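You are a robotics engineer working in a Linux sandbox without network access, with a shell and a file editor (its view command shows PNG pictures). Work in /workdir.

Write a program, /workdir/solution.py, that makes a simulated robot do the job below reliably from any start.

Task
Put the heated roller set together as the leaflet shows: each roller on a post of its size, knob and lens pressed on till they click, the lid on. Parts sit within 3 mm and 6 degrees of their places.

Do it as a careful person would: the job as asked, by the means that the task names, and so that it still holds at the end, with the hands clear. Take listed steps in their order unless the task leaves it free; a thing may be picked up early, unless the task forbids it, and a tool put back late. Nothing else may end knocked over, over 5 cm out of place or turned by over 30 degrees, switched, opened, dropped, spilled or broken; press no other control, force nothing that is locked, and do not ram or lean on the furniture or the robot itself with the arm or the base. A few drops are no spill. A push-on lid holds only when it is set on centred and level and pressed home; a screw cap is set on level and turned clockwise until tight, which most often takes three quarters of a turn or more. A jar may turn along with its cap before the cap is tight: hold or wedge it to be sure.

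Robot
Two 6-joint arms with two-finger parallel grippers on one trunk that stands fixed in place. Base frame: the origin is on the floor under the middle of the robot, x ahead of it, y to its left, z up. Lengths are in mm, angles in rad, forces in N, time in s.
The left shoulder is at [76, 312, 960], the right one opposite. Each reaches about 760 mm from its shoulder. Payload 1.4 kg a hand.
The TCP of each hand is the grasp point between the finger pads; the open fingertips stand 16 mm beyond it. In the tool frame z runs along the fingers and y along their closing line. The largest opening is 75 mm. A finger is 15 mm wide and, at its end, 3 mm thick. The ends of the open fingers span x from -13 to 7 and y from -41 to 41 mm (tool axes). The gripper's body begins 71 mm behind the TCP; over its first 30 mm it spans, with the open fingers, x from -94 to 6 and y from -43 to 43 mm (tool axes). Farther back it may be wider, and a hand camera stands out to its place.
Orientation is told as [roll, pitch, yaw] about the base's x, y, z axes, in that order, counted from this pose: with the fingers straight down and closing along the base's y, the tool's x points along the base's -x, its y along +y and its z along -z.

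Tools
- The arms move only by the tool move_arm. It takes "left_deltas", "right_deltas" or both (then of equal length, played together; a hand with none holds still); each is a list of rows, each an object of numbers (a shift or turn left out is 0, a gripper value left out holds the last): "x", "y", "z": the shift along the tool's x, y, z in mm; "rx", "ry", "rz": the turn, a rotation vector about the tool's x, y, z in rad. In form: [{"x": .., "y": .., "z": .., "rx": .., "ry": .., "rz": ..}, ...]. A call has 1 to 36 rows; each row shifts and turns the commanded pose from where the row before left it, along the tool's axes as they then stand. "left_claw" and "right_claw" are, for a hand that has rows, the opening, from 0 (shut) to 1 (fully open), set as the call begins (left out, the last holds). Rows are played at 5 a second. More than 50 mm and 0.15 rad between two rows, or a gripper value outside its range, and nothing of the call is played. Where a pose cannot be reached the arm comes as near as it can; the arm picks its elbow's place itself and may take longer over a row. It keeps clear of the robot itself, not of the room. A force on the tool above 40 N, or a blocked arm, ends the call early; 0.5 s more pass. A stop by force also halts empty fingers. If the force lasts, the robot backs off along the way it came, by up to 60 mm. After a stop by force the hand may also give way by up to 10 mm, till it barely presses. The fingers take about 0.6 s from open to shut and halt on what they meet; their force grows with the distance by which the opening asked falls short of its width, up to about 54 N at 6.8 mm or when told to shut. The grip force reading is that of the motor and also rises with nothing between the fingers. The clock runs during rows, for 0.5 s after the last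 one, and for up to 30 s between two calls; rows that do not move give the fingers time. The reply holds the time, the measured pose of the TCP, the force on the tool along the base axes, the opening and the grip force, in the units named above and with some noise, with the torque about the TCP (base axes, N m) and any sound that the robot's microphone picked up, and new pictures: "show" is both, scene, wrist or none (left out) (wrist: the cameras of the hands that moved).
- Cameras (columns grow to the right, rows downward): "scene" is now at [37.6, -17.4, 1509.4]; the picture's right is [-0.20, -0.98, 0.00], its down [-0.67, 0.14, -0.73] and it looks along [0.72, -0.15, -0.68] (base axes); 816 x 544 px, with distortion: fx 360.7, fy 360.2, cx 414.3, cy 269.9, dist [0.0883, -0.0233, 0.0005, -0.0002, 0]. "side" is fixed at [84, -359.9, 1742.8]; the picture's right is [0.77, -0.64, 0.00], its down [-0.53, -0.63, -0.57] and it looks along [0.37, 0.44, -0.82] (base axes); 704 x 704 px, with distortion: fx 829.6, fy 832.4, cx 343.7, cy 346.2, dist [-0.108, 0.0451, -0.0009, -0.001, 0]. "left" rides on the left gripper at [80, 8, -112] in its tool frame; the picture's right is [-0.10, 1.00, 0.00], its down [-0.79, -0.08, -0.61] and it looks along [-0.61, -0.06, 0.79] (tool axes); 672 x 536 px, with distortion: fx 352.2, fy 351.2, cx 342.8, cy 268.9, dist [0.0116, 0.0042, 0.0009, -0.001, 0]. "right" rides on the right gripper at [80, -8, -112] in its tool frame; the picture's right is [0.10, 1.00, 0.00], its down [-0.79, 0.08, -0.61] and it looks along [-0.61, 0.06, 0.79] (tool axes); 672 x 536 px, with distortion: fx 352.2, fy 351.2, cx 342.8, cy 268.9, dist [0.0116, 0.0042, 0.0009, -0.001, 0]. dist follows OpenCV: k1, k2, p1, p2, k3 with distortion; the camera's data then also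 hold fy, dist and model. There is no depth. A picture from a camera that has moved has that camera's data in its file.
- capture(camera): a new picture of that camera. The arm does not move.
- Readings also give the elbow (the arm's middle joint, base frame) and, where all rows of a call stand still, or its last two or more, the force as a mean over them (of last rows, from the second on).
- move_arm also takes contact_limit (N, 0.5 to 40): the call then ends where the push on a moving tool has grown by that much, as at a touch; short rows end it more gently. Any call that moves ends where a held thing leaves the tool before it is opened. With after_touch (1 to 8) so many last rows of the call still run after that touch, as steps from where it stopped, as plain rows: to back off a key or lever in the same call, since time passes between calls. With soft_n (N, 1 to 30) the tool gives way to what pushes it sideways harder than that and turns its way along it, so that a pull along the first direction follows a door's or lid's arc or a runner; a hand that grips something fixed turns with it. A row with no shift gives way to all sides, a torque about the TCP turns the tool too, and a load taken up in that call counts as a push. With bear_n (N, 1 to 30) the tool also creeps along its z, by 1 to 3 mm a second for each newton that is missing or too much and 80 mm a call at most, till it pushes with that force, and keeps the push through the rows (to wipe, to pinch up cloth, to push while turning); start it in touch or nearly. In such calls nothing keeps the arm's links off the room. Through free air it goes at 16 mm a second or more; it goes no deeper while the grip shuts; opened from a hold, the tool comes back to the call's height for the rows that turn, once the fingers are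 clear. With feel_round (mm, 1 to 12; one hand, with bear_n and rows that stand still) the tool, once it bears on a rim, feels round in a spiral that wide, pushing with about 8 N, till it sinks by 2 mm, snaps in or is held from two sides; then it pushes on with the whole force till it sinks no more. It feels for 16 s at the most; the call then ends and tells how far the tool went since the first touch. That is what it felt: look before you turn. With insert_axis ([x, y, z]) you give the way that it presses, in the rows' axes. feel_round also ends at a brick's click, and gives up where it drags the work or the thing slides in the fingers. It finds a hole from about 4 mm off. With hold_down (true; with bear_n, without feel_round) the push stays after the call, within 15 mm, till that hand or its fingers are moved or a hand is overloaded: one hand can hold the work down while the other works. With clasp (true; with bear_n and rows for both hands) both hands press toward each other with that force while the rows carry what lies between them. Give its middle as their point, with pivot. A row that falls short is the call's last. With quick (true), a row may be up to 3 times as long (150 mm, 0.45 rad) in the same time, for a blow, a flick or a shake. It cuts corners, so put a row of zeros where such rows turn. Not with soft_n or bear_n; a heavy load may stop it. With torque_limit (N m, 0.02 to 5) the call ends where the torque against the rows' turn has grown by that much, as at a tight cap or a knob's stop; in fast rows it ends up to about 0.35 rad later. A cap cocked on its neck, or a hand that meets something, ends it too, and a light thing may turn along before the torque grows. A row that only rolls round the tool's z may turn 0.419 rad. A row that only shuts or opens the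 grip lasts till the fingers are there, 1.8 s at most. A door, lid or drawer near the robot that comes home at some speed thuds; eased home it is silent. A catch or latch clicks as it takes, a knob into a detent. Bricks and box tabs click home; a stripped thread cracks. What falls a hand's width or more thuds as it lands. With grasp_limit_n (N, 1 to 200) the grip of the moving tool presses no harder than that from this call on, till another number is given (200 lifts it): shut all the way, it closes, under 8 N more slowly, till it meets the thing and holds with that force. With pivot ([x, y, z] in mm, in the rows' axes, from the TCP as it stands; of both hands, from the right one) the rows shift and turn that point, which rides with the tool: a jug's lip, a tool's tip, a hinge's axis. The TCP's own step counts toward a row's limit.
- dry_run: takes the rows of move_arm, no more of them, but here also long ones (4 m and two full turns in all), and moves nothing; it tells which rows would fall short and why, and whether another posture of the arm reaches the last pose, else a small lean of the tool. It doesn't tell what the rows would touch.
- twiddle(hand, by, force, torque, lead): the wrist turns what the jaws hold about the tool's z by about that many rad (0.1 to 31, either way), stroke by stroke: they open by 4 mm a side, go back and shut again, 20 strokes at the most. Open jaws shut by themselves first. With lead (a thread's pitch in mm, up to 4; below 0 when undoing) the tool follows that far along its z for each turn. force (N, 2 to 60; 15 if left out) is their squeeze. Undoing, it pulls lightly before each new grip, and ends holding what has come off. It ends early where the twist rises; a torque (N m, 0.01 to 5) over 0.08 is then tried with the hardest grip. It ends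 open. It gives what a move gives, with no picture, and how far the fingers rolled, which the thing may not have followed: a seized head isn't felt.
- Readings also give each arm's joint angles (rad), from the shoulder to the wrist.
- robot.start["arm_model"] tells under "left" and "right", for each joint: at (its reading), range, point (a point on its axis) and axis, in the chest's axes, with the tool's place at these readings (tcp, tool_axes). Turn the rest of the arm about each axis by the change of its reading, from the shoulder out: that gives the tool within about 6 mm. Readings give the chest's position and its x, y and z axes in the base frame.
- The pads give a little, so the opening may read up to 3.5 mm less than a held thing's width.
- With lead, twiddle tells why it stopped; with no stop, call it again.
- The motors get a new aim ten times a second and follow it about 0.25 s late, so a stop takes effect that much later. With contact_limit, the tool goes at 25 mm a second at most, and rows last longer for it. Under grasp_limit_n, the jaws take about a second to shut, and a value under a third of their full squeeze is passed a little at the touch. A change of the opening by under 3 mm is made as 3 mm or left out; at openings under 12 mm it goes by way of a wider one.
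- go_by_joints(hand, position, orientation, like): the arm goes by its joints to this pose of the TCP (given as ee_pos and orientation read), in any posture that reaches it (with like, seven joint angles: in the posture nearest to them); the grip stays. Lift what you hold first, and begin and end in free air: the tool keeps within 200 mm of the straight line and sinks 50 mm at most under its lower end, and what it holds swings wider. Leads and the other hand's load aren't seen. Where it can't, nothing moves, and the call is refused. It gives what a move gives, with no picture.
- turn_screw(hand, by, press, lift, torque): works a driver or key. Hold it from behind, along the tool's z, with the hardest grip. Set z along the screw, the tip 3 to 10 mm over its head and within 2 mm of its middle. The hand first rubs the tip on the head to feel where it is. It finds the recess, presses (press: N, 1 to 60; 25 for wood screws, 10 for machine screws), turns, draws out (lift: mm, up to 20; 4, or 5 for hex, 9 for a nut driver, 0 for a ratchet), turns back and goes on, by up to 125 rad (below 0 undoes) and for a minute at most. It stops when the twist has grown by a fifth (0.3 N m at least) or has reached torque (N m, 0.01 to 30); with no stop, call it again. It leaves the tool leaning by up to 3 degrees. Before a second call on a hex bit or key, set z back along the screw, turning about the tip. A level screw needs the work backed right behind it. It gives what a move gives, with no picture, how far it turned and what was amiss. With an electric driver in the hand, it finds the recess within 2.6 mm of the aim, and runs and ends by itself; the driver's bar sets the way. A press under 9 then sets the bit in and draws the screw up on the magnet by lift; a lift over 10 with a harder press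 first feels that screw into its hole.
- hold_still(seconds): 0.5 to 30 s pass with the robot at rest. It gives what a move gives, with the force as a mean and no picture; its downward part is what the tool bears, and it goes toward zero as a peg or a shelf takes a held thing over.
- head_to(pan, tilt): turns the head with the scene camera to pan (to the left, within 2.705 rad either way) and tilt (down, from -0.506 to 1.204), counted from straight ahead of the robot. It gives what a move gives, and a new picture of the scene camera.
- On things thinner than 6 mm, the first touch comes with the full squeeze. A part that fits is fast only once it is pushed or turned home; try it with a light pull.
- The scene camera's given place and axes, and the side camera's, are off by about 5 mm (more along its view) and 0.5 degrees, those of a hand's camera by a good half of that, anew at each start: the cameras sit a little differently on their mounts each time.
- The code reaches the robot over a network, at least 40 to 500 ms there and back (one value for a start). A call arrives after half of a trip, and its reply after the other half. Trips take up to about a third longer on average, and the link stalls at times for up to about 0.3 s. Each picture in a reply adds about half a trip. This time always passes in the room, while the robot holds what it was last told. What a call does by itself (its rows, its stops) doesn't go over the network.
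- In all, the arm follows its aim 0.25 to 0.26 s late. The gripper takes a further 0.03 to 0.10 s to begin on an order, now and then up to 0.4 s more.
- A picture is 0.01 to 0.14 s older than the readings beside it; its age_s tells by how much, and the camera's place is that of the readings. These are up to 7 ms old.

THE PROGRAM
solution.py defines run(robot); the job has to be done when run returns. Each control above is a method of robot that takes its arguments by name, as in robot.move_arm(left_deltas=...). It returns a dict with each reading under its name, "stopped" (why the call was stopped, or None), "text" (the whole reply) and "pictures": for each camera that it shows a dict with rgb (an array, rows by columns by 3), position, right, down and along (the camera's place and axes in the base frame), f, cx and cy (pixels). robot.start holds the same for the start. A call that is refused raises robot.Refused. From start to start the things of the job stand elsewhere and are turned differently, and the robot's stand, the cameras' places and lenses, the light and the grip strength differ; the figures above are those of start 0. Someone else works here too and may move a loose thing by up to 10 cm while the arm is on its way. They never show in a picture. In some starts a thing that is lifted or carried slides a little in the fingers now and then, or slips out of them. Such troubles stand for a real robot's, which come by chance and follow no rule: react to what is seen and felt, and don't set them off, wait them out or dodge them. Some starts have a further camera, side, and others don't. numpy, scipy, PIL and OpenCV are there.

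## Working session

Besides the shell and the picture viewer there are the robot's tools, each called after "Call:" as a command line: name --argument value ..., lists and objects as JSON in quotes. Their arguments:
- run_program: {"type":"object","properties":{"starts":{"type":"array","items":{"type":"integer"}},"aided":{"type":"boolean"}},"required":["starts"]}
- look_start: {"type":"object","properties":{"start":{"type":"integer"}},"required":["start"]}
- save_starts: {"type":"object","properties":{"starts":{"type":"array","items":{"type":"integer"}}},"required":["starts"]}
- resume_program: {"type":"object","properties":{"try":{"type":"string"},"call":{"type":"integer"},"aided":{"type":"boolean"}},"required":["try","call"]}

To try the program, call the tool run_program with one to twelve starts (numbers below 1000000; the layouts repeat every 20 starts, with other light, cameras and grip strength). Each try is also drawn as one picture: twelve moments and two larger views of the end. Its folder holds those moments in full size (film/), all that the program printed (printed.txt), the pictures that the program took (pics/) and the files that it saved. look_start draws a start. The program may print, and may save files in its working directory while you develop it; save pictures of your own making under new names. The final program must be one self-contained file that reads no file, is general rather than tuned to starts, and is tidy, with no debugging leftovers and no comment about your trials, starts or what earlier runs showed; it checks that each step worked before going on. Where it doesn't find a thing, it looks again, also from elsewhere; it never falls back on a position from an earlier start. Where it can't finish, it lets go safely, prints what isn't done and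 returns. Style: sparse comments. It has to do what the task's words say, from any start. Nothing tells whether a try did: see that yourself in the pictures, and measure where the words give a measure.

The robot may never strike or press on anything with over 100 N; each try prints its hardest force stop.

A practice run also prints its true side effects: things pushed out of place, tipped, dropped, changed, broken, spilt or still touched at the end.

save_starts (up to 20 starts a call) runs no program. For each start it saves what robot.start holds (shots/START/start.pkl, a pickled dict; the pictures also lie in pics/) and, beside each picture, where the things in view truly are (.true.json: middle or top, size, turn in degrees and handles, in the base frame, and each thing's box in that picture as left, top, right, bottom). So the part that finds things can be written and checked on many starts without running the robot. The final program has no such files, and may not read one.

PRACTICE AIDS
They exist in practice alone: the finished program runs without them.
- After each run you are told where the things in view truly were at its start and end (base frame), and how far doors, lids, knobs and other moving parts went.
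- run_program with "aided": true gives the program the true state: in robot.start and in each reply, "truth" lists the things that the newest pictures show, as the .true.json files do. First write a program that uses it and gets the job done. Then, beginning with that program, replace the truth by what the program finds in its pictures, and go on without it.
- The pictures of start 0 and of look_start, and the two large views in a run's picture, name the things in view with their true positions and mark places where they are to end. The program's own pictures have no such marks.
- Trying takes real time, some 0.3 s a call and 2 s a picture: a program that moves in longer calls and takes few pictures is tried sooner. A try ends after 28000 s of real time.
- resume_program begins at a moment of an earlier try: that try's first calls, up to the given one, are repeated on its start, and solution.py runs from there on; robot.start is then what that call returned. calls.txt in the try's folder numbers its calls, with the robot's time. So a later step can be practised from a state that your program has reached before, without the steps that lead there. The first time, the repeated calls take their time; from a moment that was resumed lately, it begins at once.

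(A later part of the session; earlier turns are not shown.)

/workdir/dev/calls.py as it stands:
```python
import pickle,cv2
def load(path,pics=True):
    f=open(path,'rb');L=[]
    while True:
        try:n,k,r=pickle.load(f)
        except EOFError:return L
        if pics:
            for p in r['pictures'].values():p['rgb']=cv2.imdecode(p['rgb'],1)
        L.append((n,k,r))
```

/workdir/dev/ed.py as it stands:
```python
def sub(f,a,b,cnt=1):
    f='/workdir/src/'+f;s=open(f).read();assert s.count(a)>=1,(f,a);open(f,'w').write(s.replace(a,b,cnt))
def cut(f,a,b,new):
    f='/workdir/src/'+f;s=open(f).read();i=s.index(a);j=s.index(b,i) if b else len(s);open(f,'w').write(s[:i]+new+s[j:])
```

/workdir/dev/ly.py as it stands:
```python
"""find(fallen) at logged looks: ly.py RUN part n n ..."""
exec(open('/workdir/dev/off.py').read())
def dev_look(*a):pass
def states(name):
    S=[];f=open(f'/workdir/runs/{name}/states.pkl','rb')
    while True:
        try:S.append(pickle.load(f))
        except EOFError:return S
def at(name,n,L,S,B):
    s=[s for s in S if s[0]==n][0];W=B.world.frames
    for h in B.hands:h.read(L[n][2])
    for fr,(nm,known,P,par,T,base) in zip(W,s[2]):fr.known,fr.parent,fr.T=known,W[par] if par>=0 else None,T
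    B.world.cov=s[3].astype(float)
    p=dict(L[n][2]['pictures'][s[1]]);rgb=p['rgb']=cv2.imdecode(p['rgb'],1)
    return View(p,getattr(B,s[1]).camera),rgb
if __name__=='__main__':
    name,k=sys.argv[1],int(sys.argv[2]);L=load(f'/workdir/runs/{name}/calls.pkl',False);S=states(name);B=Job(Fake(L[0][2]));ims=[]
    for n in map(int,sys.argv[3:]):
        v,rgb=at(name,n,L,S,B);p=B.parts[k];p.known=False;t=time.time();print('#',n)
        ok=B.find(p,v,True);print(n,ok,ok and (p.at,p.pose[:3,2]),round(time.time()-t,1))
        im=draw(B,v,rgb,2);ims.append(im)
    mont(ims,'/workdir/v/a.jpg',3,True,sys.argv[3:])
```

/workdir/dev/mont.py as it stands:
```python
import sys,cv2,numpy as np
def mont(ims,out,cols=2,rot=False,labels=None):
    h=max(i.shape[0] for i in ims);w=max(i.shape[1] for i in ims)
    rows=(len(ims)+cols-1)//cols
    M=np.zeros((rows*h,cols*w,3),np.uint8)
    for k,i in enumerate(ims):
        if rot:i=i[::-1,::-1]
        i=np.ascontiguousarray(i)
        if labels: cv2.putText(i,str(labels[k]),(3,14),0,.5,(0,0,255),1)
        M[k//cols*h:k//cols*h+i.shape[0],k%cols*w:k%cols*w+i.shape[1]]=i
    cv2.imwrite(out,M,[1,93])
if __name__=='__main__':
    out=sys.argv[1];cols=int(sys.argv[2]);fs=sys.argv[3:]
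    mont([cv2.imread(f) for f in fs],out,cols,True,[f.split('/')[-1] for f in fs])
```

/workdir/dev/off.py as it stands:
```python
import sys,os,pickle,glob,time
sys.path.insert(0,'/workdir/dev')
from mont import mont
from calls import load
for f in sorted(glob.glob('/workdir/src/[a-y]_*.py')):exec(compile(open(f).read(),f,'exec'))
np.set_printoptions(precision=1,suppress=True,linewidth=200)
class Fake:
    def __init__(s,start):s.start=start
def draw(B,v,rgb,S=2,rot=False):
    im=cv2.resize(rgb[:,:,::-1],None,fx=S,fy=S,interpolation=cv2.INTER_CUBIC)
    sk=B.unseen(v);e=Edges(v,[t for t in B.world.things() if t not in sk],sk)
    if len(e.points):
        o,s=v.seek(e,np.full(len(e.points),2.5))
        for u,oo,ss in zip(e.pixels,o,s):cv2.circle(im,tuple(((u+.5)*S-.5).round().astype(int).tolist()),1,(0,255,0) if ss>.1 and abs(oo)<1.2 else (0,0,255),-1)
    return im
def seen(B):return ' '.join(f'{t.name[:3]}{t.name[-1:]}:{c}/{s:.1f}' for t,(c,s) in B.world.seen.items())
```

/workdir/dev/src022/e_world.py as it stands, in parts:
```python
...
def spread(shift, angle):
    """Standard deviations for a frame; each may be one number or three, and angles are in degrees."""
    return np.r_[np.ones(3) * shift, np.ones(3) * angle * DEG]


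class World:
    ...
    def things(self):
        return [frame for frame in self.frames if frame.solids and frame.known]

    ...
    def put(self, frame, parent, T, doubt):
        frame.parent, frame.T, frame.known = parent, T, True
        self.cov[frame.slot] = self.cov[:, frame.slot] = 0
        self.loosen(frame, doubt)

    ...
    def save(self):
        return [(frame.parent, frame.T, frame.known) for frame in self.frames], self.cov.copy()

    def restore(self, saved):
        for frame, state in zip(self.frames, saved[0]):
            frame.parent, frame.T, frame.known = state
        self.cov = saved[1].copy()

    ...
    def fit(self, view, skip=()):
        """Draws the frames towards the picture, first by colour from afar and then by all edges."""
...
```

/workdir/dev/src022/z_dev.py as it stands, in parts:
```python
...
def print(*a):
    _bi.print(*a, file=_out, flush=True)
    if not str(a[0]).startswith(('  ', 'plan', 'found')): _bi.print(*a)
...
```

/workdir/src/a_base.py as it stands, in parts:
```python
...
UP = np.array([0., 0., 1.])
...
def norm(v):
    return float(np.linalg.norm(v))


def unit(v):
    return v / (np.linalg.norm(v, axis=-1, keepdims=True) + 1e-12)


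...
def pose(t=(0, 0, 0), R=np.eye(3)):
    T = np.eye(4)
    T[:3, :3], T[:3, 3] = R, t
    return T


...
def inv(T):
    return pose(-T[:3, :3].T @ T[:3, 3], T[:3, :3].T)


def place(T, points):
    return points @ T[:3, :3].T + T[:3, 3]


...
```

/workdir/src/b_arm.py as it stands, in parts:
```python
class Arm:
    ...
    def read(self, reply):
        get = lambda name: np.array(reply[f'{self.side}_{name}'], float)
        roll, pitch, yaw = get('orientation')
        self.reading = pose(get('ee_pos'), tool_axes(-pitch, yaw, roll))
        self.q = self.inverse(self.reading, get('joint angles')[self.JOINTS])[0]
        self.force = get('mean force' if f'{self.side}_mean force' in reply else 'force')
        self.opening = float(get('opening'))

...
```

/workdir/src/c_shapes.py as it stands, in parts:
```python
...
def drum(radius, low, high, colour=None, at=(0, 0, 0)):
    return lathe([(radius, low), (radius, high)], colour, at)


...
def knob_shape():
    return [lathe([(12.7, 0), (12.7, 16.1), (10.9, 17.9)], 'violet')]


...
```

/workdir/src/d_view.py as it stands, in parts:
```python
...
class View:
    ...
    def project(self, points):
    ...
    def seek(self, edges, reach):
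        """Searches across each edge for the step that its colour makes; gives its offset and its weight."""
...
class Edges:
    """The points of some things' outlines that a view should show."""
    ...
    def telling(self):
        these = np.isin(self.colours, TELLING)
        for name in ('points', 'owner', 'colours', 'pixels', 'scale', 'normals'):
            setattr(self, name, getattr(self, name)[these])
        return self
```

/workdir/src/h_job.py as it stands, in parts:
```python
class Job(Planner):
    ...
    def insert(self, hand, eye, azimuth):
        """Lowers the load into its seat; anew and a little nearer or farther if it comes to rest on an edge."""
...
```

```bash
cd /workdir; grep -A40 'DROP knob' runs/026_start1/log.txt | grep -v ' try ' | cut -c1-170 | head -30; grep -A60 'DROP lens' runs/026_start1/log.txt | cut -c1-190 | head -70
```

```text
DROP knob 53 99 16
  landed [([509.0, -152.0, 757.0], 180, 27.0)]
Trying again: the knob has slipped out.
    look #573 r [-22.7  14.7  -3.8  -1.1  -7.6  -3.1] [ -0.7  -0.1 -11.2] hea:17/0.8 lar:12/1.0 med:10/1.0 len:11/0.4 lid:190/0.9
    look #575 r [-28.5   4.2  -3.2   2.   -7.3  -3.7] [  0.2   1.3 -10.1] kno:38/0.9 lid:191/0.9
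plan knob left 4.3 [ 44.  -43.3 -18.6] False
    look #578 l [-1.7 28.6 -1.1 -2.9 -1.4  0.4] [1.6 3.2 1.9] kno:62/0.9 lid:152/0.9
    look #580 l [-2.7 29.2 -0.8 -2.9 -1.5  0.6] [1.1 3.9 2.2] kno:64/0.9 lid:109/0.8
    align [-0.4 -0.1  0.6] None
    grasp miss [-0.3 -1.1 -2.2]
    opening 24.3
    look #583 l [-2.9 29.3 -1.1 -2.9 -1.3  0.6] [1.  3.9 1.9] kno:43/0.5 lid:79/0.8
    look #585 l [-4.3 22.1 -3.5 -2.6 -1.5  0.2] [-0.5 -0.6 -1.1] lar:10/0.9 lar:30/0.4 med:23/1.0 med:68/0.6 sma:66/0.8 pin:24/0.7 kno:43/0.4 lid:192/1.0 | err [-0.3  2.2
    look #588 l [-5.  21.  -4.4 -2.3 -1.7  0.1] [-1.5 -1.8 -1.8] lar:35/0.9 lar:35/0.4 med:23/0.9 med:91/0.8 sma:24/0.8 sma:69/0.7 pin:25/0.8 kno:42/0.4 lid:178/1.0 | err
    align [ 1.1 -2.1  3.2] None
    look #591 l [-5.3 21.8 -4.6 -2.6 -1.6 -0. ] [-1.9 -1.  -2. ] lar:36/0.9 lar:41/0.5 med:21/1.0 med:93/0.7 sma:24/0.9 sma:62/0.7 pin:23/0.9 kno:42/0.5 lid:158/0.9 | err
    align [ 0.6  1.  -0.9] None
    look #593 l [-5.3 21.8 -4.6 -2.6 -1.6  0. ] [-1.9 -1.  -2. ] lar:36/0.9 lar:40/0.5 med:21/1.0 med:93/0.8 sma:24/0.9 sma:62/0.7 pin:23/0.9 kno:42/0.4 lid:158/1.0 | err
    align [ 0.2  0.5 -1.3] None
    dipped [ 2.  -0.3 -4. ]
    down [ 7.6 -2.9 10.6] [-2.2  0.9] [-2.3  0.6  5. ]
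    look #601 l [-4.  21.1 -3.6 -2.4 -1.4  0.1] [-0.6 -1.7 -1.1] lar:35/0.9 lar:41/0.5 med:21/1.0 med:93/0.8 sma:23/0.9 sma:61/0.7 pin:24/0.9 kno:39/0.5 lid:158/0.9 | err
    align [-0.6  0.5 -3.9] None
    dipped [ 3.3 -1.1 -5.4]
    down [ 5.9 -2.9  8.8] [-1.8  0.4] [-2.1  0.2  4.4]
    look #609 l [-3.9 21.5 -3.8 -2.6 -1.4  0.1] [-0.5 -1.3 -1.1] lar:32/0.9 lar:36/0.4 med:23/0.9 med:80/0.8 sma:25/0.9 sma:62/0.7 pin:24/0.8 kno:38/0.5 lid:172/1.0 | err
    align [ 0.5 -0.5  1.2] None
    dipped [ 0.8 -0.1 -5.3]
    down [ 7.5 -2.9  9. ] [-1.8  0.6] [-1.8 -0.   3.7]
    look #616 l [-4.2 21.3 -4.  -2.4 -1.5  0. ] [-0.7 -1.5 -1.2] lar:30/0.9 lar:32/0.4 med:20/1.0 med:74/0.8 sma:23/0.9 sma:60/0.7 pin:23/0.7 kno:38/0.5 lid:173/1.0 | err
DROP lens 67 36 20
  landed [([549.0, -185.0, 755.0], 90, -145.0)]
Trying again: the lens has slipped out.
    look #308 r [-21.3  12.5  -4.6  -1.1  -7.1  -2.4] [ 0.2 -1.3 -1.2] med:5/0.8 med:9/1.0 sma:26/1.0 pin:3/1.0 kno:35/1.0 lid:110/1.0
      try lens [ 564.1 -174.7  749.3] False 25.0 0.4
      try lens [ 571.3 -178.   756.2] 118 23.0 0.83
      try lens [ 563.7 -161.4  756.1] -66 23.0 0.7
      try lens [ 561.6 -163.1  756.1] -50 24.0 0.92
      try lens [ 572.9 -176.4  756.1] 130 23.0 0.96
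      try lens [ 572.2 -177.3  756.1] 124 23.0 0.91
      try lens [ 562.2 -162.6  756.1] -55 24.0 0.88
    look #310 r [-25.7   2.6  -2.3   1.6  -6.8  -3.2] [0.2 0.3 0.6] kno:33/1.0 lid:103/1.0
      try lens [ 571.3 -168.8  749.4] False 25.0 0.32
      try lens [ 572.1 -176.4  756.1] 125 23.0 0.96
      try lens [ 562.4 -162.   756.1] -56 23.0 0.61
      try lens [ 572.7 -176.3  756.1] 128 23.0 0.91
      try lens [ 560.6 -162.6  756.1] -44 22.0 0.68
      try lens [ 562.4 -162.   756.1] -56 23.0 0.61
      try lens [ 572.1 -176.4  756.1] 125 23.0 0.96
    look #312 r [-12.1  22.8  -5.9  -4.4  -5.9  -2.4] [-0.3 -1.  -3. ] sma:4/1.0 pin:17/0.8 kno:35/1.0 lid:194/0.9
      try lens [ 569.7 -167.   749.5] False 25.0 0.4
      try lens [ 563.8 -163.3  756.3] -51 24.0 1.0
      try lens [ 574.3 -175.7  756.2] 131 23.0 0.96
      try lens [ 574.1 -175.6  756.2] 130 23.0 0.96
      try lens [ 563.6 -163.2  756.3] -51 24.0 0.96
      try lens [ 564.1 -162.8  756.2] -54 24.0 0.96
      try lens [ 573.8 -176.1  756.2] 127 23.0 1.0
    look #314 r [-26.4  14.5  -5.6  -1.5  -7.3  -2.4] [-1.7  0.6 -4.3] lar:1/1.0 med:9/0.8 med:10/1.0 sma:6/0.8 sma:28/0.9 pin:19/0.8 len:23/0.8 kno:33/1.0 lid:160/0.9
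plan lens right 19.1 [120.  -50.7 101. ] (array([ 509.4, -236.5,  756.2]), 101)
    look #316 r [  6.   25.9 -12.   -6.7  -2.2  -0.2] [-0.1 -1.7 -4.8] len:25/0.7 kno:59/1.0 lid:160/0.9
    look #318 r [  6.4  25.  -13.8  -7.   -2.5   0.3] [ 2.5 -2.3 -5.6] len:39/0.7 kno:71/0.9 lid:102/1.0
    align [-2.1  1.7  4. ] 0.7
    grasp miss [ 0.1 -0.3  1.1]
    opening 12.5
    look #322 r [  4.7  25.5 -13.4  -7.   -2.7   0.3] [ 1.6 -2.  -5. ] len:26/0.7 kno:80/0.9 lid:98/1.0
    look #325 r [-16.4 -25.   -1.7   4.7  -1.5  -5.8] [-1.8 -0.4 -9.7] sma:7/0.7 sma:1/1.0 pin:5/0.6 len:26/0.8 kno:25/0.9 lid:200/0.8 | err [ 1.1 -0.1  1.8] tilt 89/92.0
    down [11.5 10.6  4.3] [-12.   55.7] [-0.8  0.3  3.3]
    look #331 r [-14.4 -25.7  -2.1   4.3  -0.6  -6.1] [-2.5 -1.4 -8.9] sma:9/0.7 sma:9/0.7 pin:6/0.7 len:39/0.7 kno:40/1.0 lid:131/0.7
plan lens right 11.5 [ 52.  102.9  41.7] (array([507.5,  73. , 750.8]), -4)
    look #333 r [-16.1 -14.6 -13.3   5.4  -4.3   0.9] [-1.7 -0.7 -8.1] len:30/0.7 lid:55/1.0
    look #335 r [-14.9 -14.1 -15.6   6.1  -3.5   1.5] [-3.   1.3 -9.1] len:35/0.6 lid:72/1.0
    align [-2.7  0.2  4.6] -0.3
    grasp miss [ 0.8 -0.   2.9]
    opening 12.5
    look #343 r [-15.8 -14.  -16.6   6.5  -3.3   1.7] [-3.6  1.8 -9.9] len:24/0.5 kno:12/0.9 lid:52/1.0
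    look #346 r [-29.4  16.5  -1.6  -1.5  -7.2  -3.1] [ -1.1  -0.  -11.3] hea:4/0.8 lar:15/1.0 med:9/1.0 med:7/1.0 sma:20/0.9 sma:24/1.0 pin:35/1.0 len:22/0.5 | err [1.4 1.  2.1] tilt 178/3.
    down [-0.4 10.1  1.4] [-0.6 -1.4] [-0.4 -0.6  4.2]
    look #352 r [-26.9  19.2  -4.6  -2.5  -7.2  -3.1] [ -1.2   1.7 -11.6] hea:13/0.8 lar:16/0.0 lar:25/0.6 med:14/0.6 med:42/0.6 sma:10/0.9 sma:7/0.9 pin:32/0.9 len:40/0.5 lid:35/0.8
plan lens left 4.4 [ 20.  -25.6  -4.2] False
    look #355 l [-5.2 21.7 -3.1 -2.1 -1.6 -0.6] [-1.1  1.2 -0.8] med:19/1.0 med:43/0.7 sma:1/0.0 sma:39/1.0 len:39/0.8 kno:29/1.0 lid:42/1.0
    look #357 l [-5.8 22.6 -3.3 -2.4 -1.7 -0.5] [-1.5  2.  -1. ] med:19/1.0 med:29/0.6 sma:35/0.9 len:41/0.9 kno:30/1.0 lid:30/1.0
    align [1.4 0.1 1.7] None
    grasp miss [ 0.6 -0.6  0.8]
    opening 12.5
    look #360 l [-5.8 22.  -3.5 -2.3 -1.7 -0.4] [-1.5  1.4 -1.1] med:15/1.0 med:16/0.7 sma:47/0.9 len:23/0.8 kno:22/1.0 lid:8/1.0
    look #362 l [-5.3 18.6 -4.3 -1.9 -1.7 -0.7] [-1.2 -2.8 -1.6] hea:36/0.9 lar:19/1.0 med:43/1.0 sma:16/0.9 sma:56/1.0 pin:15/0.9 len:23/0.5 lid:37/0.9 | err [ 3.7 -0.6  0.2] tilt 179/0.5
    look #365 l [-5.1 17.1 -4.6 -1.7 -1.8 -0.7] [-1.2 -4.4 -2. ] hea:33/0.9 med:41/1.0 sma:12/1.0 sma:53/1.0 pin:18/0.7 len:23/0.7 lid:29/1.0 | err [ 4.1 -0.1 -0.1] tilt 179/0.9
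    align [ 2.4 -2.   2.5] None
    look #368 l [-5.1 17.5 -4.4 -1.6 -1.7 -0.8] [-1.3 -3.9 -2. ] hea:31/0.9 med:38/1.0 sma:13/0.9 sma:51/1.0 pin:17/0.9 len:22/0.7 lid:28/1.0 | err [ 3.9 -0.4  0.4] tilt 180/1.3
    align [ 0.   0.8 -1. ] None
    dipped [ 2.6 -0.2 -4.7]
```

```bash
cd /workdir; python3 - <<'E'
import sys,cv2,numpy as np
sys.path.insert(0,'dev')
from calls import load
from mont import mont
def crop(run,ns,name):
    L=load(f'runs/{run}/calls.pkl',False);out=[]
    for n in ns:
        r=L[n][2];(s,p),=r['pictures'].items();im=cv2.imdecode(p['rgb'],1)[:,:,::-1]
        t=[x for x in r['truth'] if name in x['name']][0]
        b=t.get('box') or t.get('boxes');
        if isinstance(b,dict):b=b[s]
        if b is None: print(t);continue
        cx,cy=(b[0]+b[2])//2,(b[1]+b[3])//2
        im=np.pad(im,((60,60),(60,60),(0,0)))[cy+10:cy+110,cx+10:cx+110]
        out.append(cv2.resize(im,None,fx=3.5,fy=3.5,interpolation=cv2.INTER_CUBIC))
    return out
ims=crop('026_start1',[575,578,580],'knob')+crop('026_start6',[443,446,452,455,457],'knob')+crop('026_start1',[310,312,314,316,318,333,335],'lens')
mont(ims,'v/a.jpg',5,True)
E
```

```text
{'name': 'heat knob', 'centre': [509.0, -152.0, 757.0], 'size': [26.0, 26.0, 18.0], 'yaw': 27.0, 'tilt': 180, 'foot_top_z': [748.0, 766.0]}
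{'name': 'heat knob', 'centre': [509.0, -152.0, 757.0], 'size': [26.0, 26.0, 18.0], 'yaw': 27.0, 'tilt': 180, 'foot_top_z': [748.0, 766.0]}
{'name': 'heat knob', 'centre': [509.0, -152.0, 757.0], 'size': [26.0, 26.0, 18.0], 'yaw': 27.0, 'tilt': 180, 'foot_top_z': [748.0, 766.0]}
{'name': 'heat knob', 'centre': [521.0, -143.0, 761.0], 'size': [26.0, 26.0, 18.0], 'yaw': 107.0, 'tilt': 90, 'foot_top_z': [745.0, 776.0]}
{'name': 'heat knob', 'centre': [521.0, -143.0, 761.0], 'size': [26.0, 26.0, 18.0], 'yaw': 107.0, 'tilt': 90, 'foot_top_z': [745.0, 776.0]}
{'name': 'heat knob', 'centre': [521.0, -143.0, 761.0], 'size': [26.0, 26.0, 18.0], 'yaw': 107.0, 'tilt': 90, 'foot_top_z': [745.0, 776.0]}
{'name': 'heat knob', 'centre': [521.0, -143.0, 761.0], 'size': [26.0, 26.0, 18.0], 'yaw': 107.0, 'tilt': 90, 'foot_top_z': [745.0, 776.0]}
{'name': 'heat knob', 'centre': [521.0, -143.0, 761.0], 'size': [26.0, 26.0, 18.0], 'yaw': 107.0, 'tilt': 90, 'foot_top_z': [745.0, 776.0]}
{'name': 'lamp lens', 'centre': [549.0, -185.0, 755.0], 'size': [14.0, 14.0, 20.0], 'yaw': -145.0, 'tilt': 90, 'foot_top_z': [745.0, 765.0]}
{'name': 'lamp lens', 'centre': [549.0, -185.0, 755.0], 'size': [14.0, 14.0, 20.0], 'yaw': -145.0, 'tilt': 90, 'foot_top_z': [745.0, 765.0]}
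{'name': 'lamp lens', 'centre': [549.0, -185.0, 755.0], 'size': [14.0, 14.0, 20.0], 'yaw': -145.0, 'tilt': 90, 'foot_top_z': [745.0, 765.0]}
{'name': 'lamp lens', 'centre': [549.0, -185.0, 755.0], 'size': [14.0, 14.0, 20.0], 'yaw': -145.0, 'tilt': 90, 'foot_top_z': [745.0, 765.0]}
{'name': 'lamp lens', 'centre': [549.0, -185.0, 755.0], 'size': [14.0, 14.0, 20.0], 'yaw': -145.0, 'tilt': 90, 'foot_top_z': [745.0, 765.0]}
{'name': 'lamp lens', 'centre': [497.0, -234.0, 755.0], 'size': [14.0, 14.0, 20.0], 'yaw': 10.0, 'tilt': 90, 'foot_top_z': [745.0, 765.0]}
{'name': 'lamp lens', 'centre': [497.0, -234.0, 755.0], 'size': [14.0, 14.0, 20.0], 'yaw': 10.0, 'tilt': 90, 'foot_top_z': [745.0, 765.0]}Traceback (most recent call last):
  File "<stdin>", line 18, in <module>
  File "/workdir/dev/mont.py", line 3, in mont
    h=max(i.shape[0] for i in ims);w=max(i.shape[1] for i in ims)
ValueError: max() iterable argument is empty
```

```bash
cd /workdir; cat > dev/crop.py <<'E'
exec(open('/workdir/dev/ly.py').read().split("if __name__")[0])
def crop(run,ns,k,w=50,z=3.5):
    L=load(f'/workdir/runs/{run}/calls.pkl',False);S=states(run);B=Job(Fake(L[0][2]));out=[]
    for n in ns:
        v,rgb=at(run,n,L,S,B);p=B.parts[k];cx,cy=v.project(place(p.pose,UP*p.height/2)).astype(int)
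        im=np.pad(rgb[:,:,::-1],((w+40,w+40),(w+40,w+40),(0,0)))[cy+40:cy+40+2*w,cx+40:cx+40+2*w]
        out.append(cv2.resize(im,None,fx=z,fy=z,interpolation=cv2.INTER_CUBIC))
    return out
if __name__=='__main__':
    ims=crop('026_start1',[575,578,580],8)+crop('026_start6',[443,446,452,455,457],8)+crop('026_start1',[310,312,314,316,318,333,335],7)
    mont(ims,'/workdir/v/a.jpg',5,True)
E
python3 dev/crop.py
```

```text
(no output)
```

View /workdir/v/a.jpg

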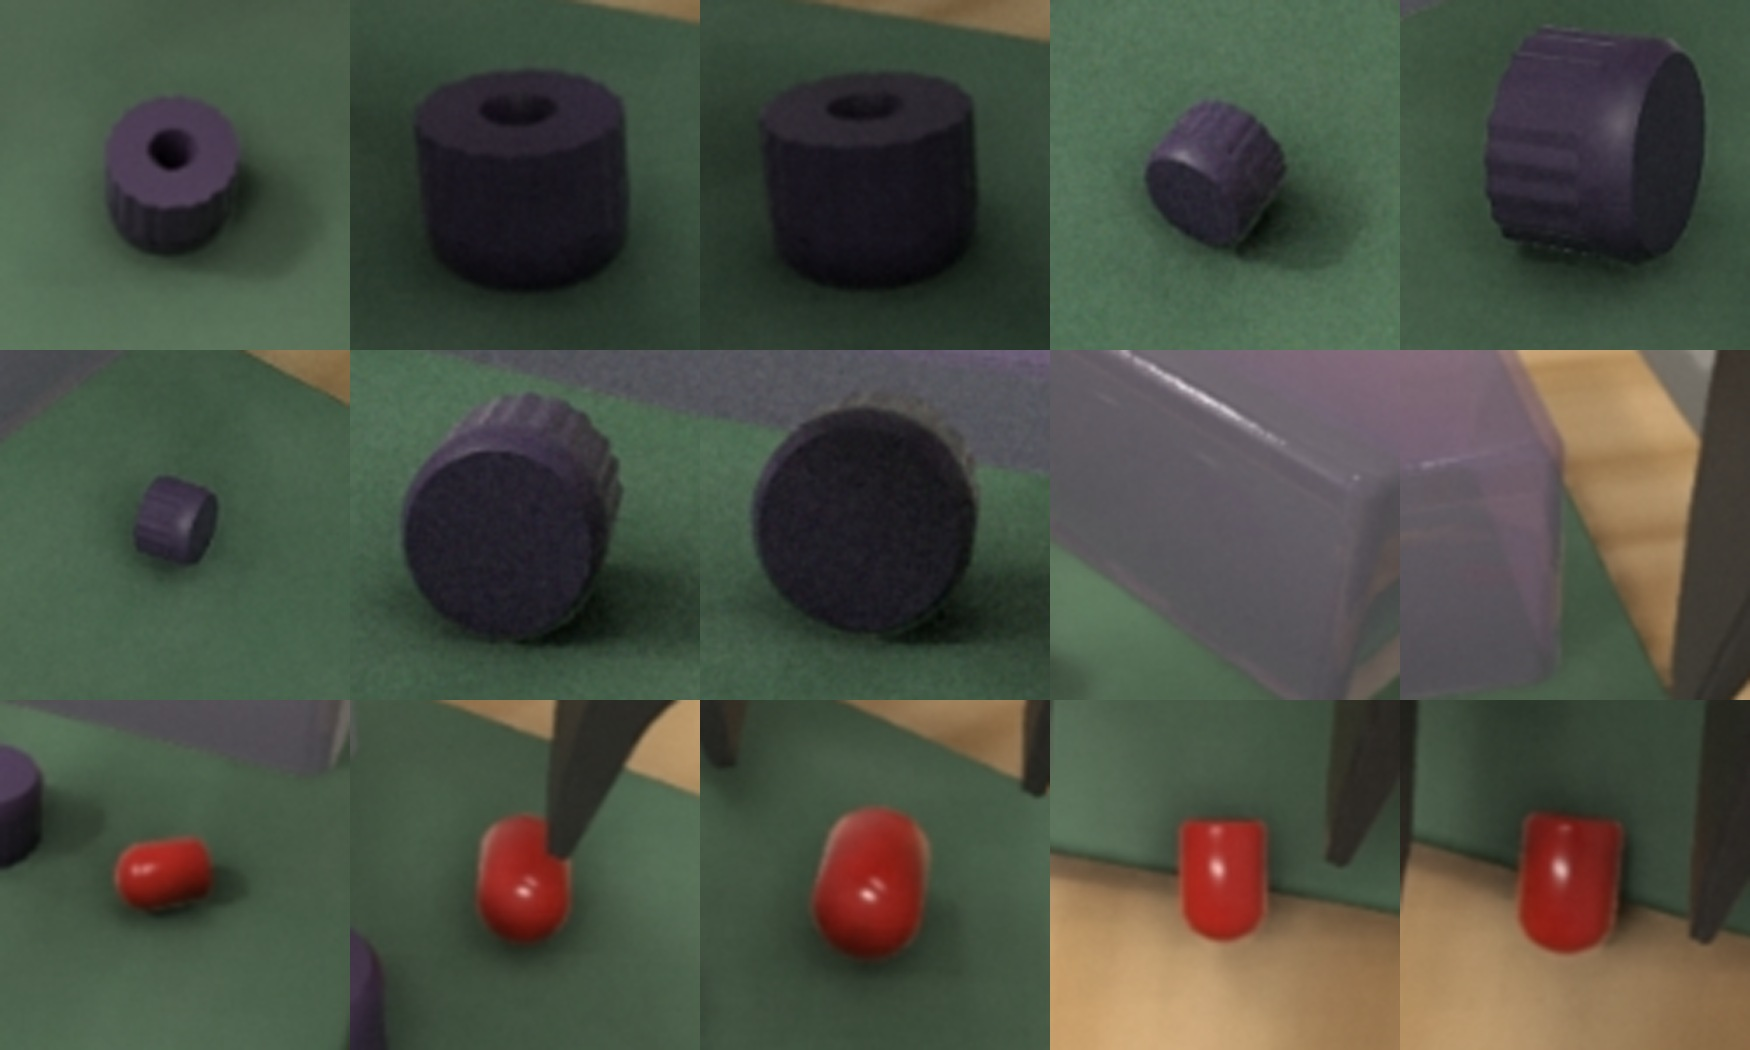

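```bash
cd /workdir; cat > /tmp/e.py <<'E'
exec(open('dev/ed.py').read())
sub('c_shapes.py',"""(10.9, 17.9)], 'violet')]""","""(10.9, 17.9)], 'violet'), drum(4.4, -.1, 0, 'dark')]""")
E
python3 /tmp/e.py; cat > dev/fl.py <<'E'
"""end-for-end scores at logged looks: fl.py RUN part first last"""
exec(open('/workdir/dev/ly.py').read().split("if __name__")[0])
def fine(B,v,p,others):
    e=Edges(v,[p],others,2).telling()
    if not len(e.points):return 0,0,0
    o,s=v.seek(e,np.full(len(e.points),2.5));mm=abs(o)/e.scale
    return len(o),((s>.1)*np.exp(-(o/np.maximum(.7,.35*e.scale))**2)).mean(),((s>.1)*(abs(o)<np.maximum(1.2,.5*e.scale))).mean()
if __name__=='__main__':
  for name,k,a,b in eval(sys.argv[1]):
    L=load(f'/workdir/runs/{name}/calls.pkl',False);S=states(name);B=Job(Fake(L[0][2]));W=B.world;print(name,k)
    for n in [s[0] for s in S if a<=s[0]<=b]:
        v,rgb=at(name,n,L,S,B);p=B.parts[k]
        if not p.known:continue
        others=[t for t in W.things() if t is not p];sv=W.save();T=p.T;out=[]
        sight=place(inv(p.pose),v.camera.at)-UP*p.height/2
        for flip in (np.eye(4),pose(UP*p.height,np.diag([1,-1,-1]))):
            W.put(p,p.parent,T@flip,spread(2,3));W.fit(v,others);out.append(fine(B,v,p,others));W.restore(sv)
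        t=[x for x in L[n][2]['truth'] if p.name in x['name']]
        print(n,'held' if p.parent not in (B.table,B.heater) else '    ','up %.1f'%p.pose[2,2],'true tilt',t and t[0]['tilt'],'dist %d along %.2f'%(norm(sight),unit(sight)[2]),*['%d/%.2f/%.2f'%o for o in out],' gain %.2f'%(out[1][1]-out[0][1]))
E
python3 dev/fl.py "[('026_start1',7,308,362),('026_start4',7,370,415),('026_start6',7,329,385),('026_start1',8,573,585),('026_start4',8,419,440),('029_start42',7,150,230)]"
```

```text
026_start1 7
314      up 0.0 true tilt 90 dist 285 along -0.26 46/0.61/0.87 45/0.73/0.96  gain 0.13
316      up 0.0 true tilt 90 dist 196 along -0.81 54/0.58/0.74 54/0.64/0.74  gain 0.05
318      up 0.0 true tilt 90 dist 165 along -0.83 78/0.58/0.73 78/0.59/0.73  gain 0.01
322      up 0.0 true tilt 90 dist 149 along -0.89 54/0.48/0.65 42/0.62/0.67  gain 0.14
325 held up -0.0 true tilt 89 dist 149 along -0.89 53/0.57/0.74 41/0.72/0.80  gain 0.15
331      up -0.0 true tilt 90 dist 168 along -0.80 76/0.58/0.83 81/0.58/0.85  gain 0.00
333      up -0.0 true tilt 90 dist 204 along 0.09 61/0.35/0.59 62/0.77/0.97  gain 0.42
335      up 0.0 true tilt 90 dist 177 along 0.13 71/0.39/0.56 72/0.66/0.85  gain 0.27
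343      up 0.0 true tilt 90 dist 154 along 0.13 48/0.28/0.44 39/0.72/0.85  gain 0.45
346 held up 1.0 true tilt 178 dist 154 along 0.13 42/0.27/0.40 40/0.59/0.70  gain 0.32
352      up 1.0 true tilt 180 dist 165 along 0.33 80/0.53/0.71 80/0.72/0.86  gain 0.19
355      up 1.0 true tilt 180 dist 173 along 0.74 79/0.71/1.00 74/0.86/1.00  gain 0.14
357      up 1.0 true tilt 180 dist 161 along 0.70 84/0.64/0.95 79/0.83/1.00  gain 0.19
360      up 1.0 true tilt 180 dist 148 along 0.62 46/0.55/0.74 46/0.72/0.80  gain 0.17
362 held up 1.0 true tilt 179 dist 148 along 0.62 44/0.35/0.50 43/0.49/0.70  gain 0.14
026_start4 7
371      up 0.0 true tilt 90 dist 149 along -0.90 21/0.78/0.90 20/0.65/0.95  gain -0.13
373      up 0.0 true tilt 90 dist 156 along -0.92 19/0.81/0.89 14/0.69/0.86  gain -0.12
376      up 0.0 true tilt 86 dist 148 along -0.96 0/0.00/0.00 4/0.00/0.00  gain 0.00
379 held up -0.1 true tilt 89 dist 150 along -0.96 42/0.66/0.69 33/0.48/0.52  gain -0.18
385      up -0.1 true tilt 90 dist 166 along -0.91 77/0.51/0.70 77/0.51/0.65  gain -0.00
388      up -0.1 true tilt 90 dist 194 along -0.03 63/0.67/0.89 62/0.45/0.66  gain -0.22
390      up -0.1 true tilt 90 dist 172 along 0.03 71/0.66/0.86 73/0.44/0.64  gain -0.22
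398      up -0.1 true tilt 90 dist 153 along 0.09 50/0.59/0.76 42/0.49/0.76  gain -0.10
401 held up 1.0 true tilt 4 dist 153 along 0.11 48/0.53/0.67 42/0.38/0.64  gain -0.15
407      up 1.0 true tilt 0 dist 164 along 0.34 80/0.59/0.85 79/0.55/0.72  gain -0.04
409      up 1.0 true tilt 0 dist 184 along 0.75 74/0.74/0.91 70/0.71/0.89  gain -0.03
411      up 1.0 true tilt 0 dist 164 along 0.70 82/0.68/0.93 79/0.72/0.91  gain 0.05
026_start6 7
335      up -0.0 true tilt 92 dist 337 along 0.32 31/0.44/0.65 31/0.68/0.77  gain 0.25
339      up -0.0 true tilt 92 dist 181 along 0.01 59/0.40/0.49 67/0.61/0.82  gain 0.21
341      up -0.0 true tilt 92 dist 172 along 0.10 61/0.37/0.74 65/0.48/0.86  gain 0.11
348      up -0.0 true tilt 92 dist 521 along 0.84 0/0.00/0.00 0/0.00/0.00  gain 0.00
357      up 0.0 true tilt 92 dist 325 along -0.32 29/0.84/0.93 30/0.66/0.87  gain -0.17
359      up 0.0 true tilt 92 dist 154 along -0.70 47/0.77/0.89 40/0.58/0.90  gain -0.19
361      up 0.0 true tilt 92 dist 159 along -0.83 26/0.43/0.50 25/0.43/0.52  gain 0.00
364      up 0.0 true tilt 92 dist 153 along -0.88 17/0.00/0.00 14/0.00/0.00  gain 0.00
366 held up 0.0 true tilt 90 dist 154 along -0.88 49/0.60/0.65 42/0.48/0.62  gain -0.12
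372      up -0.1 true tilt 92 dist 177 along -0.82 73/0.71/0.99 73/0.68/0.92  gain -0.02
374      up -0.1 true tilt 92 dist 222 along 0.06 55/0.68/0.93 57/0.39/0.60  gain -0.29
376      up -0.1 true tilt 92 dist 179 along 0.05 69/0.61/0.87 71/0.41/0.62  gain -0.20
379      up -0.0 true tilt 92 dist 156 along 0.07 44/0.65/0.86 35/0.25/0.49  gain -0.40
382 held up 1.0 true tilt 17 dist 155 along 0.05 43/0.54/0.65 30/0.19/0.23  gain -0.36
026_start1 8
575      up 1.0 true tilt 180 dist 257 along 0.82 77/0.77/0.94 96/0.79/0.92  gain 0.02
578      up 1.0 true tilt 180 dist 160 along 0.44 124/0.63/0.93 157/0.84/0.99  gain 0.22
580      up 1.0 true tilt 180 dist 153 along 0.39 129/0.65/0.86 163/0.84/0.98  gain 0.19
583      up 1.0 true tilt 180 dist 144 along 0.23 85/0.54/0.67 112/0.59/0.66  gain 0.05
585 held up 1.0 true tilt 179 dist 145 along 0.24 84/0.40/0.43 112/0.63/0.71  gain 0.24
026_start4 8
421      up 1.0 true tilt 0 dist 436 along 0.34 0/0.00/0.00 0/0.00/0.00  gain 0.00
425      up 1.0 true tilt 0 dist 435 along 0.33 0/0.00/0.00 0/0.00/0.00  gain 0.00
431      up 1.0 true tilt 0 dist 436 along 0.34 0/0.00/0.00 0/0.00/0.00  gain 0.00
434      up 1.0 true tilt 0 dist 435 along 0.34 0/0.00/0.00 0/0.00/0.00  gain 0.00
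029_start42 7
150      up 1.0 true tilt 0 dist 288 along 0.29 0/0.00/0.00 0/0.00/0.00  gain 0.00
158      up 1.0 true tilt 0 dist 294 along 0.37 0/0.00/0.00 0/0.00/0.00  gain 0.00
161      up 1.0 true tilt 0 dist 171 along 0.73 78/0.67/0.87 75/0.55/0.80  gain -0.11
163      up 1.0 true tilt 0 dist 157 along 0.66 84/0.69/0.88 81/0.79/0.99  gain 0.10
166      up 1.0 true tilt 0 dist 143 along 0.58 48/0.62/0.75 46/0.65/0.87  gain 0.03
168 held up 1.0 true tilt 1 dist 143 along 0.58 47/0.67/0.81 45/0.59/0.80  gain -0.08
174      up 1.0 true tilt 0 dist 168 along 0.71 80/0.56/0.88 76/0.52/0.83  gain -0.03
177      up 1.0 true tilt 0 dist 178 along 0.73 76/0.79/1.00 71/0.64/0.92  gain -0.15
179      up 1.0 true tilt 0 dist 162 along 0.67 81/0.74/0.95 83/0.67/0.99  gain -0.07
184      up 1.0 true tilt 0 dist 153 along 0.59 31/0.78/1.00 34/0.89/1.00  gain 0.11
186 held up 1.0 true tilt 1 dist 153 along 0.59 31/0.55/0.74 34/0.61/0.76  gain 0.06
189 held up 1.0 true tilt 1 dist 153 along 0.59 31/0.62/0.84 35/0.69/0.89  gain 0.08
195 held up 1.0 true tilt 1 dist 154 along 0.60 31/0.64/0.87 35/0.65/0.89  gain 0.02
202      up 1.0 true tilt 0 dist 175 along 0.72 44/0.70/0.98 45/0.53/0.76  gain -0.17
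204      up 1.0 true tilt 0 dist 168 along 0.78 46/0.76/0.93 48/0.55/0.83  gain -0.21
206      up 1.0 true tilt 0 dist 158 along 0.71 43/0.71/0.91 44/0.58/0.80  gain -0.13
212      up 1.0 true tilt 0 dist 163 along 0.75 48/0.80/0.96 49/0.55/0.84  gain -0.25
222      up 1.0 true tilt 0 dist 183 along 0.82 42/0.79/1.00 45/0.59/0.87  gain -0.20
224      up 1.0 true tilt 0 dist 294 along 0.09 0/0.00/0.00 0/0.00/0.00  gain 0.00
226      up 1.0 true tilt 0 dist 295 along 0.03 0/0.00/0.00 0/0.00/0.00  gain 0.00
230      up 1.0 true tilt 0 dist 296 along -0.04 0/0.00/0.00 0/0.00/0.00  gain 0.00
```

```bash
cd /workdir; ls; ls src dev; wc -l src/*.py; cat dev/final.sh dev/mk.sh; ls runs | tail -20
```

```text
__pycache__
dev
pics
runs
shots
solution.py
src
start0
v
dev:
__pycache__
ba.pkl
ba.py
ba2.pkl
ba2.py
bends.py
c1.py
c2.py
c3.py
cal.pkl
cal.py
calls.py
cam.py
col.py
crop.py
drop.py
e1.py
e2.py
ed.py
eng.py
err.py
final.sh
final_v1.py
fing.py
fl.py
h.py
idf.py
j2.py
joff.py
kin.py
leads.py
ly.py
m.py
margins.py
mk.sh
mont.py
moved.py
mv.py
o1.py
odd.py
off.py
p1.py
p2.py
p3.py
p4.py
p5.py
p6.py
pa.py
pr.py
pr2.py
q.py
q2.py
q3.py
q4.py
rect.py
replay.py
res.py
seq.py
sfm.py
sl3.py
sl4.py
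sl5.py
sl6.py
slid.py
slide.py
slides.py
slides2.py
sol012.py
sol013.py
sol014.py
src013
src014
src022
src_old
sv.py
t1.py
t2.py
t3.py
t4.py
tracks.pkl
views.pkl
z.py

src:
a_base.py
b_arm.py
c_shapes.py
d_view.py
e_world.py
f_bench.py
g_moves.py
h_job.py
z_dev.py
  102 src/a_base.py
  155 src/b_arm.py
  138 src/c_shapes.py
  169 src/d_view.py
  156 src/e_world.py
  291 src/f_bench.py
  224 src/g_moves.py
  320 src/h_job.py
   54 src/z_dev.py
 1609 total
#!/bin/sh
cd /workdir
python3 - <<'P'
import glob,re
t='\n\n\n'.join(''.join(l for l in open(f) if not l.rstrip().endswith('#dev')).strip('\n') for f in sorted(glob.glob('src/[a-y]_*.py')))+'\n'
assert '\n\n\n\n' not in t
open('solution.py','w').write(t)
for i,l in enumerate(t.split('\n'),1):
    if len(l)>120 or l!=l.rstrip(): print(i,len(l),l)
P
python3 -m py_compile solution.py; wc solution.py; md5sum solution.py
#!/bin/sh
cd /workdir; cat src/[a-y]_*.py $1 src/z_dev.py > solution.py; python3 -m py_compile solution.py
026_start6
027_start8
028_start32
028_start33
028_start34
028_start35
028_start36
028_start37
028_start38
028_start39
028_start40
028_start41
028_start42
028_start43
029_start36
029_start38
029_start39
029_start41
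029_start42
029_start43
```

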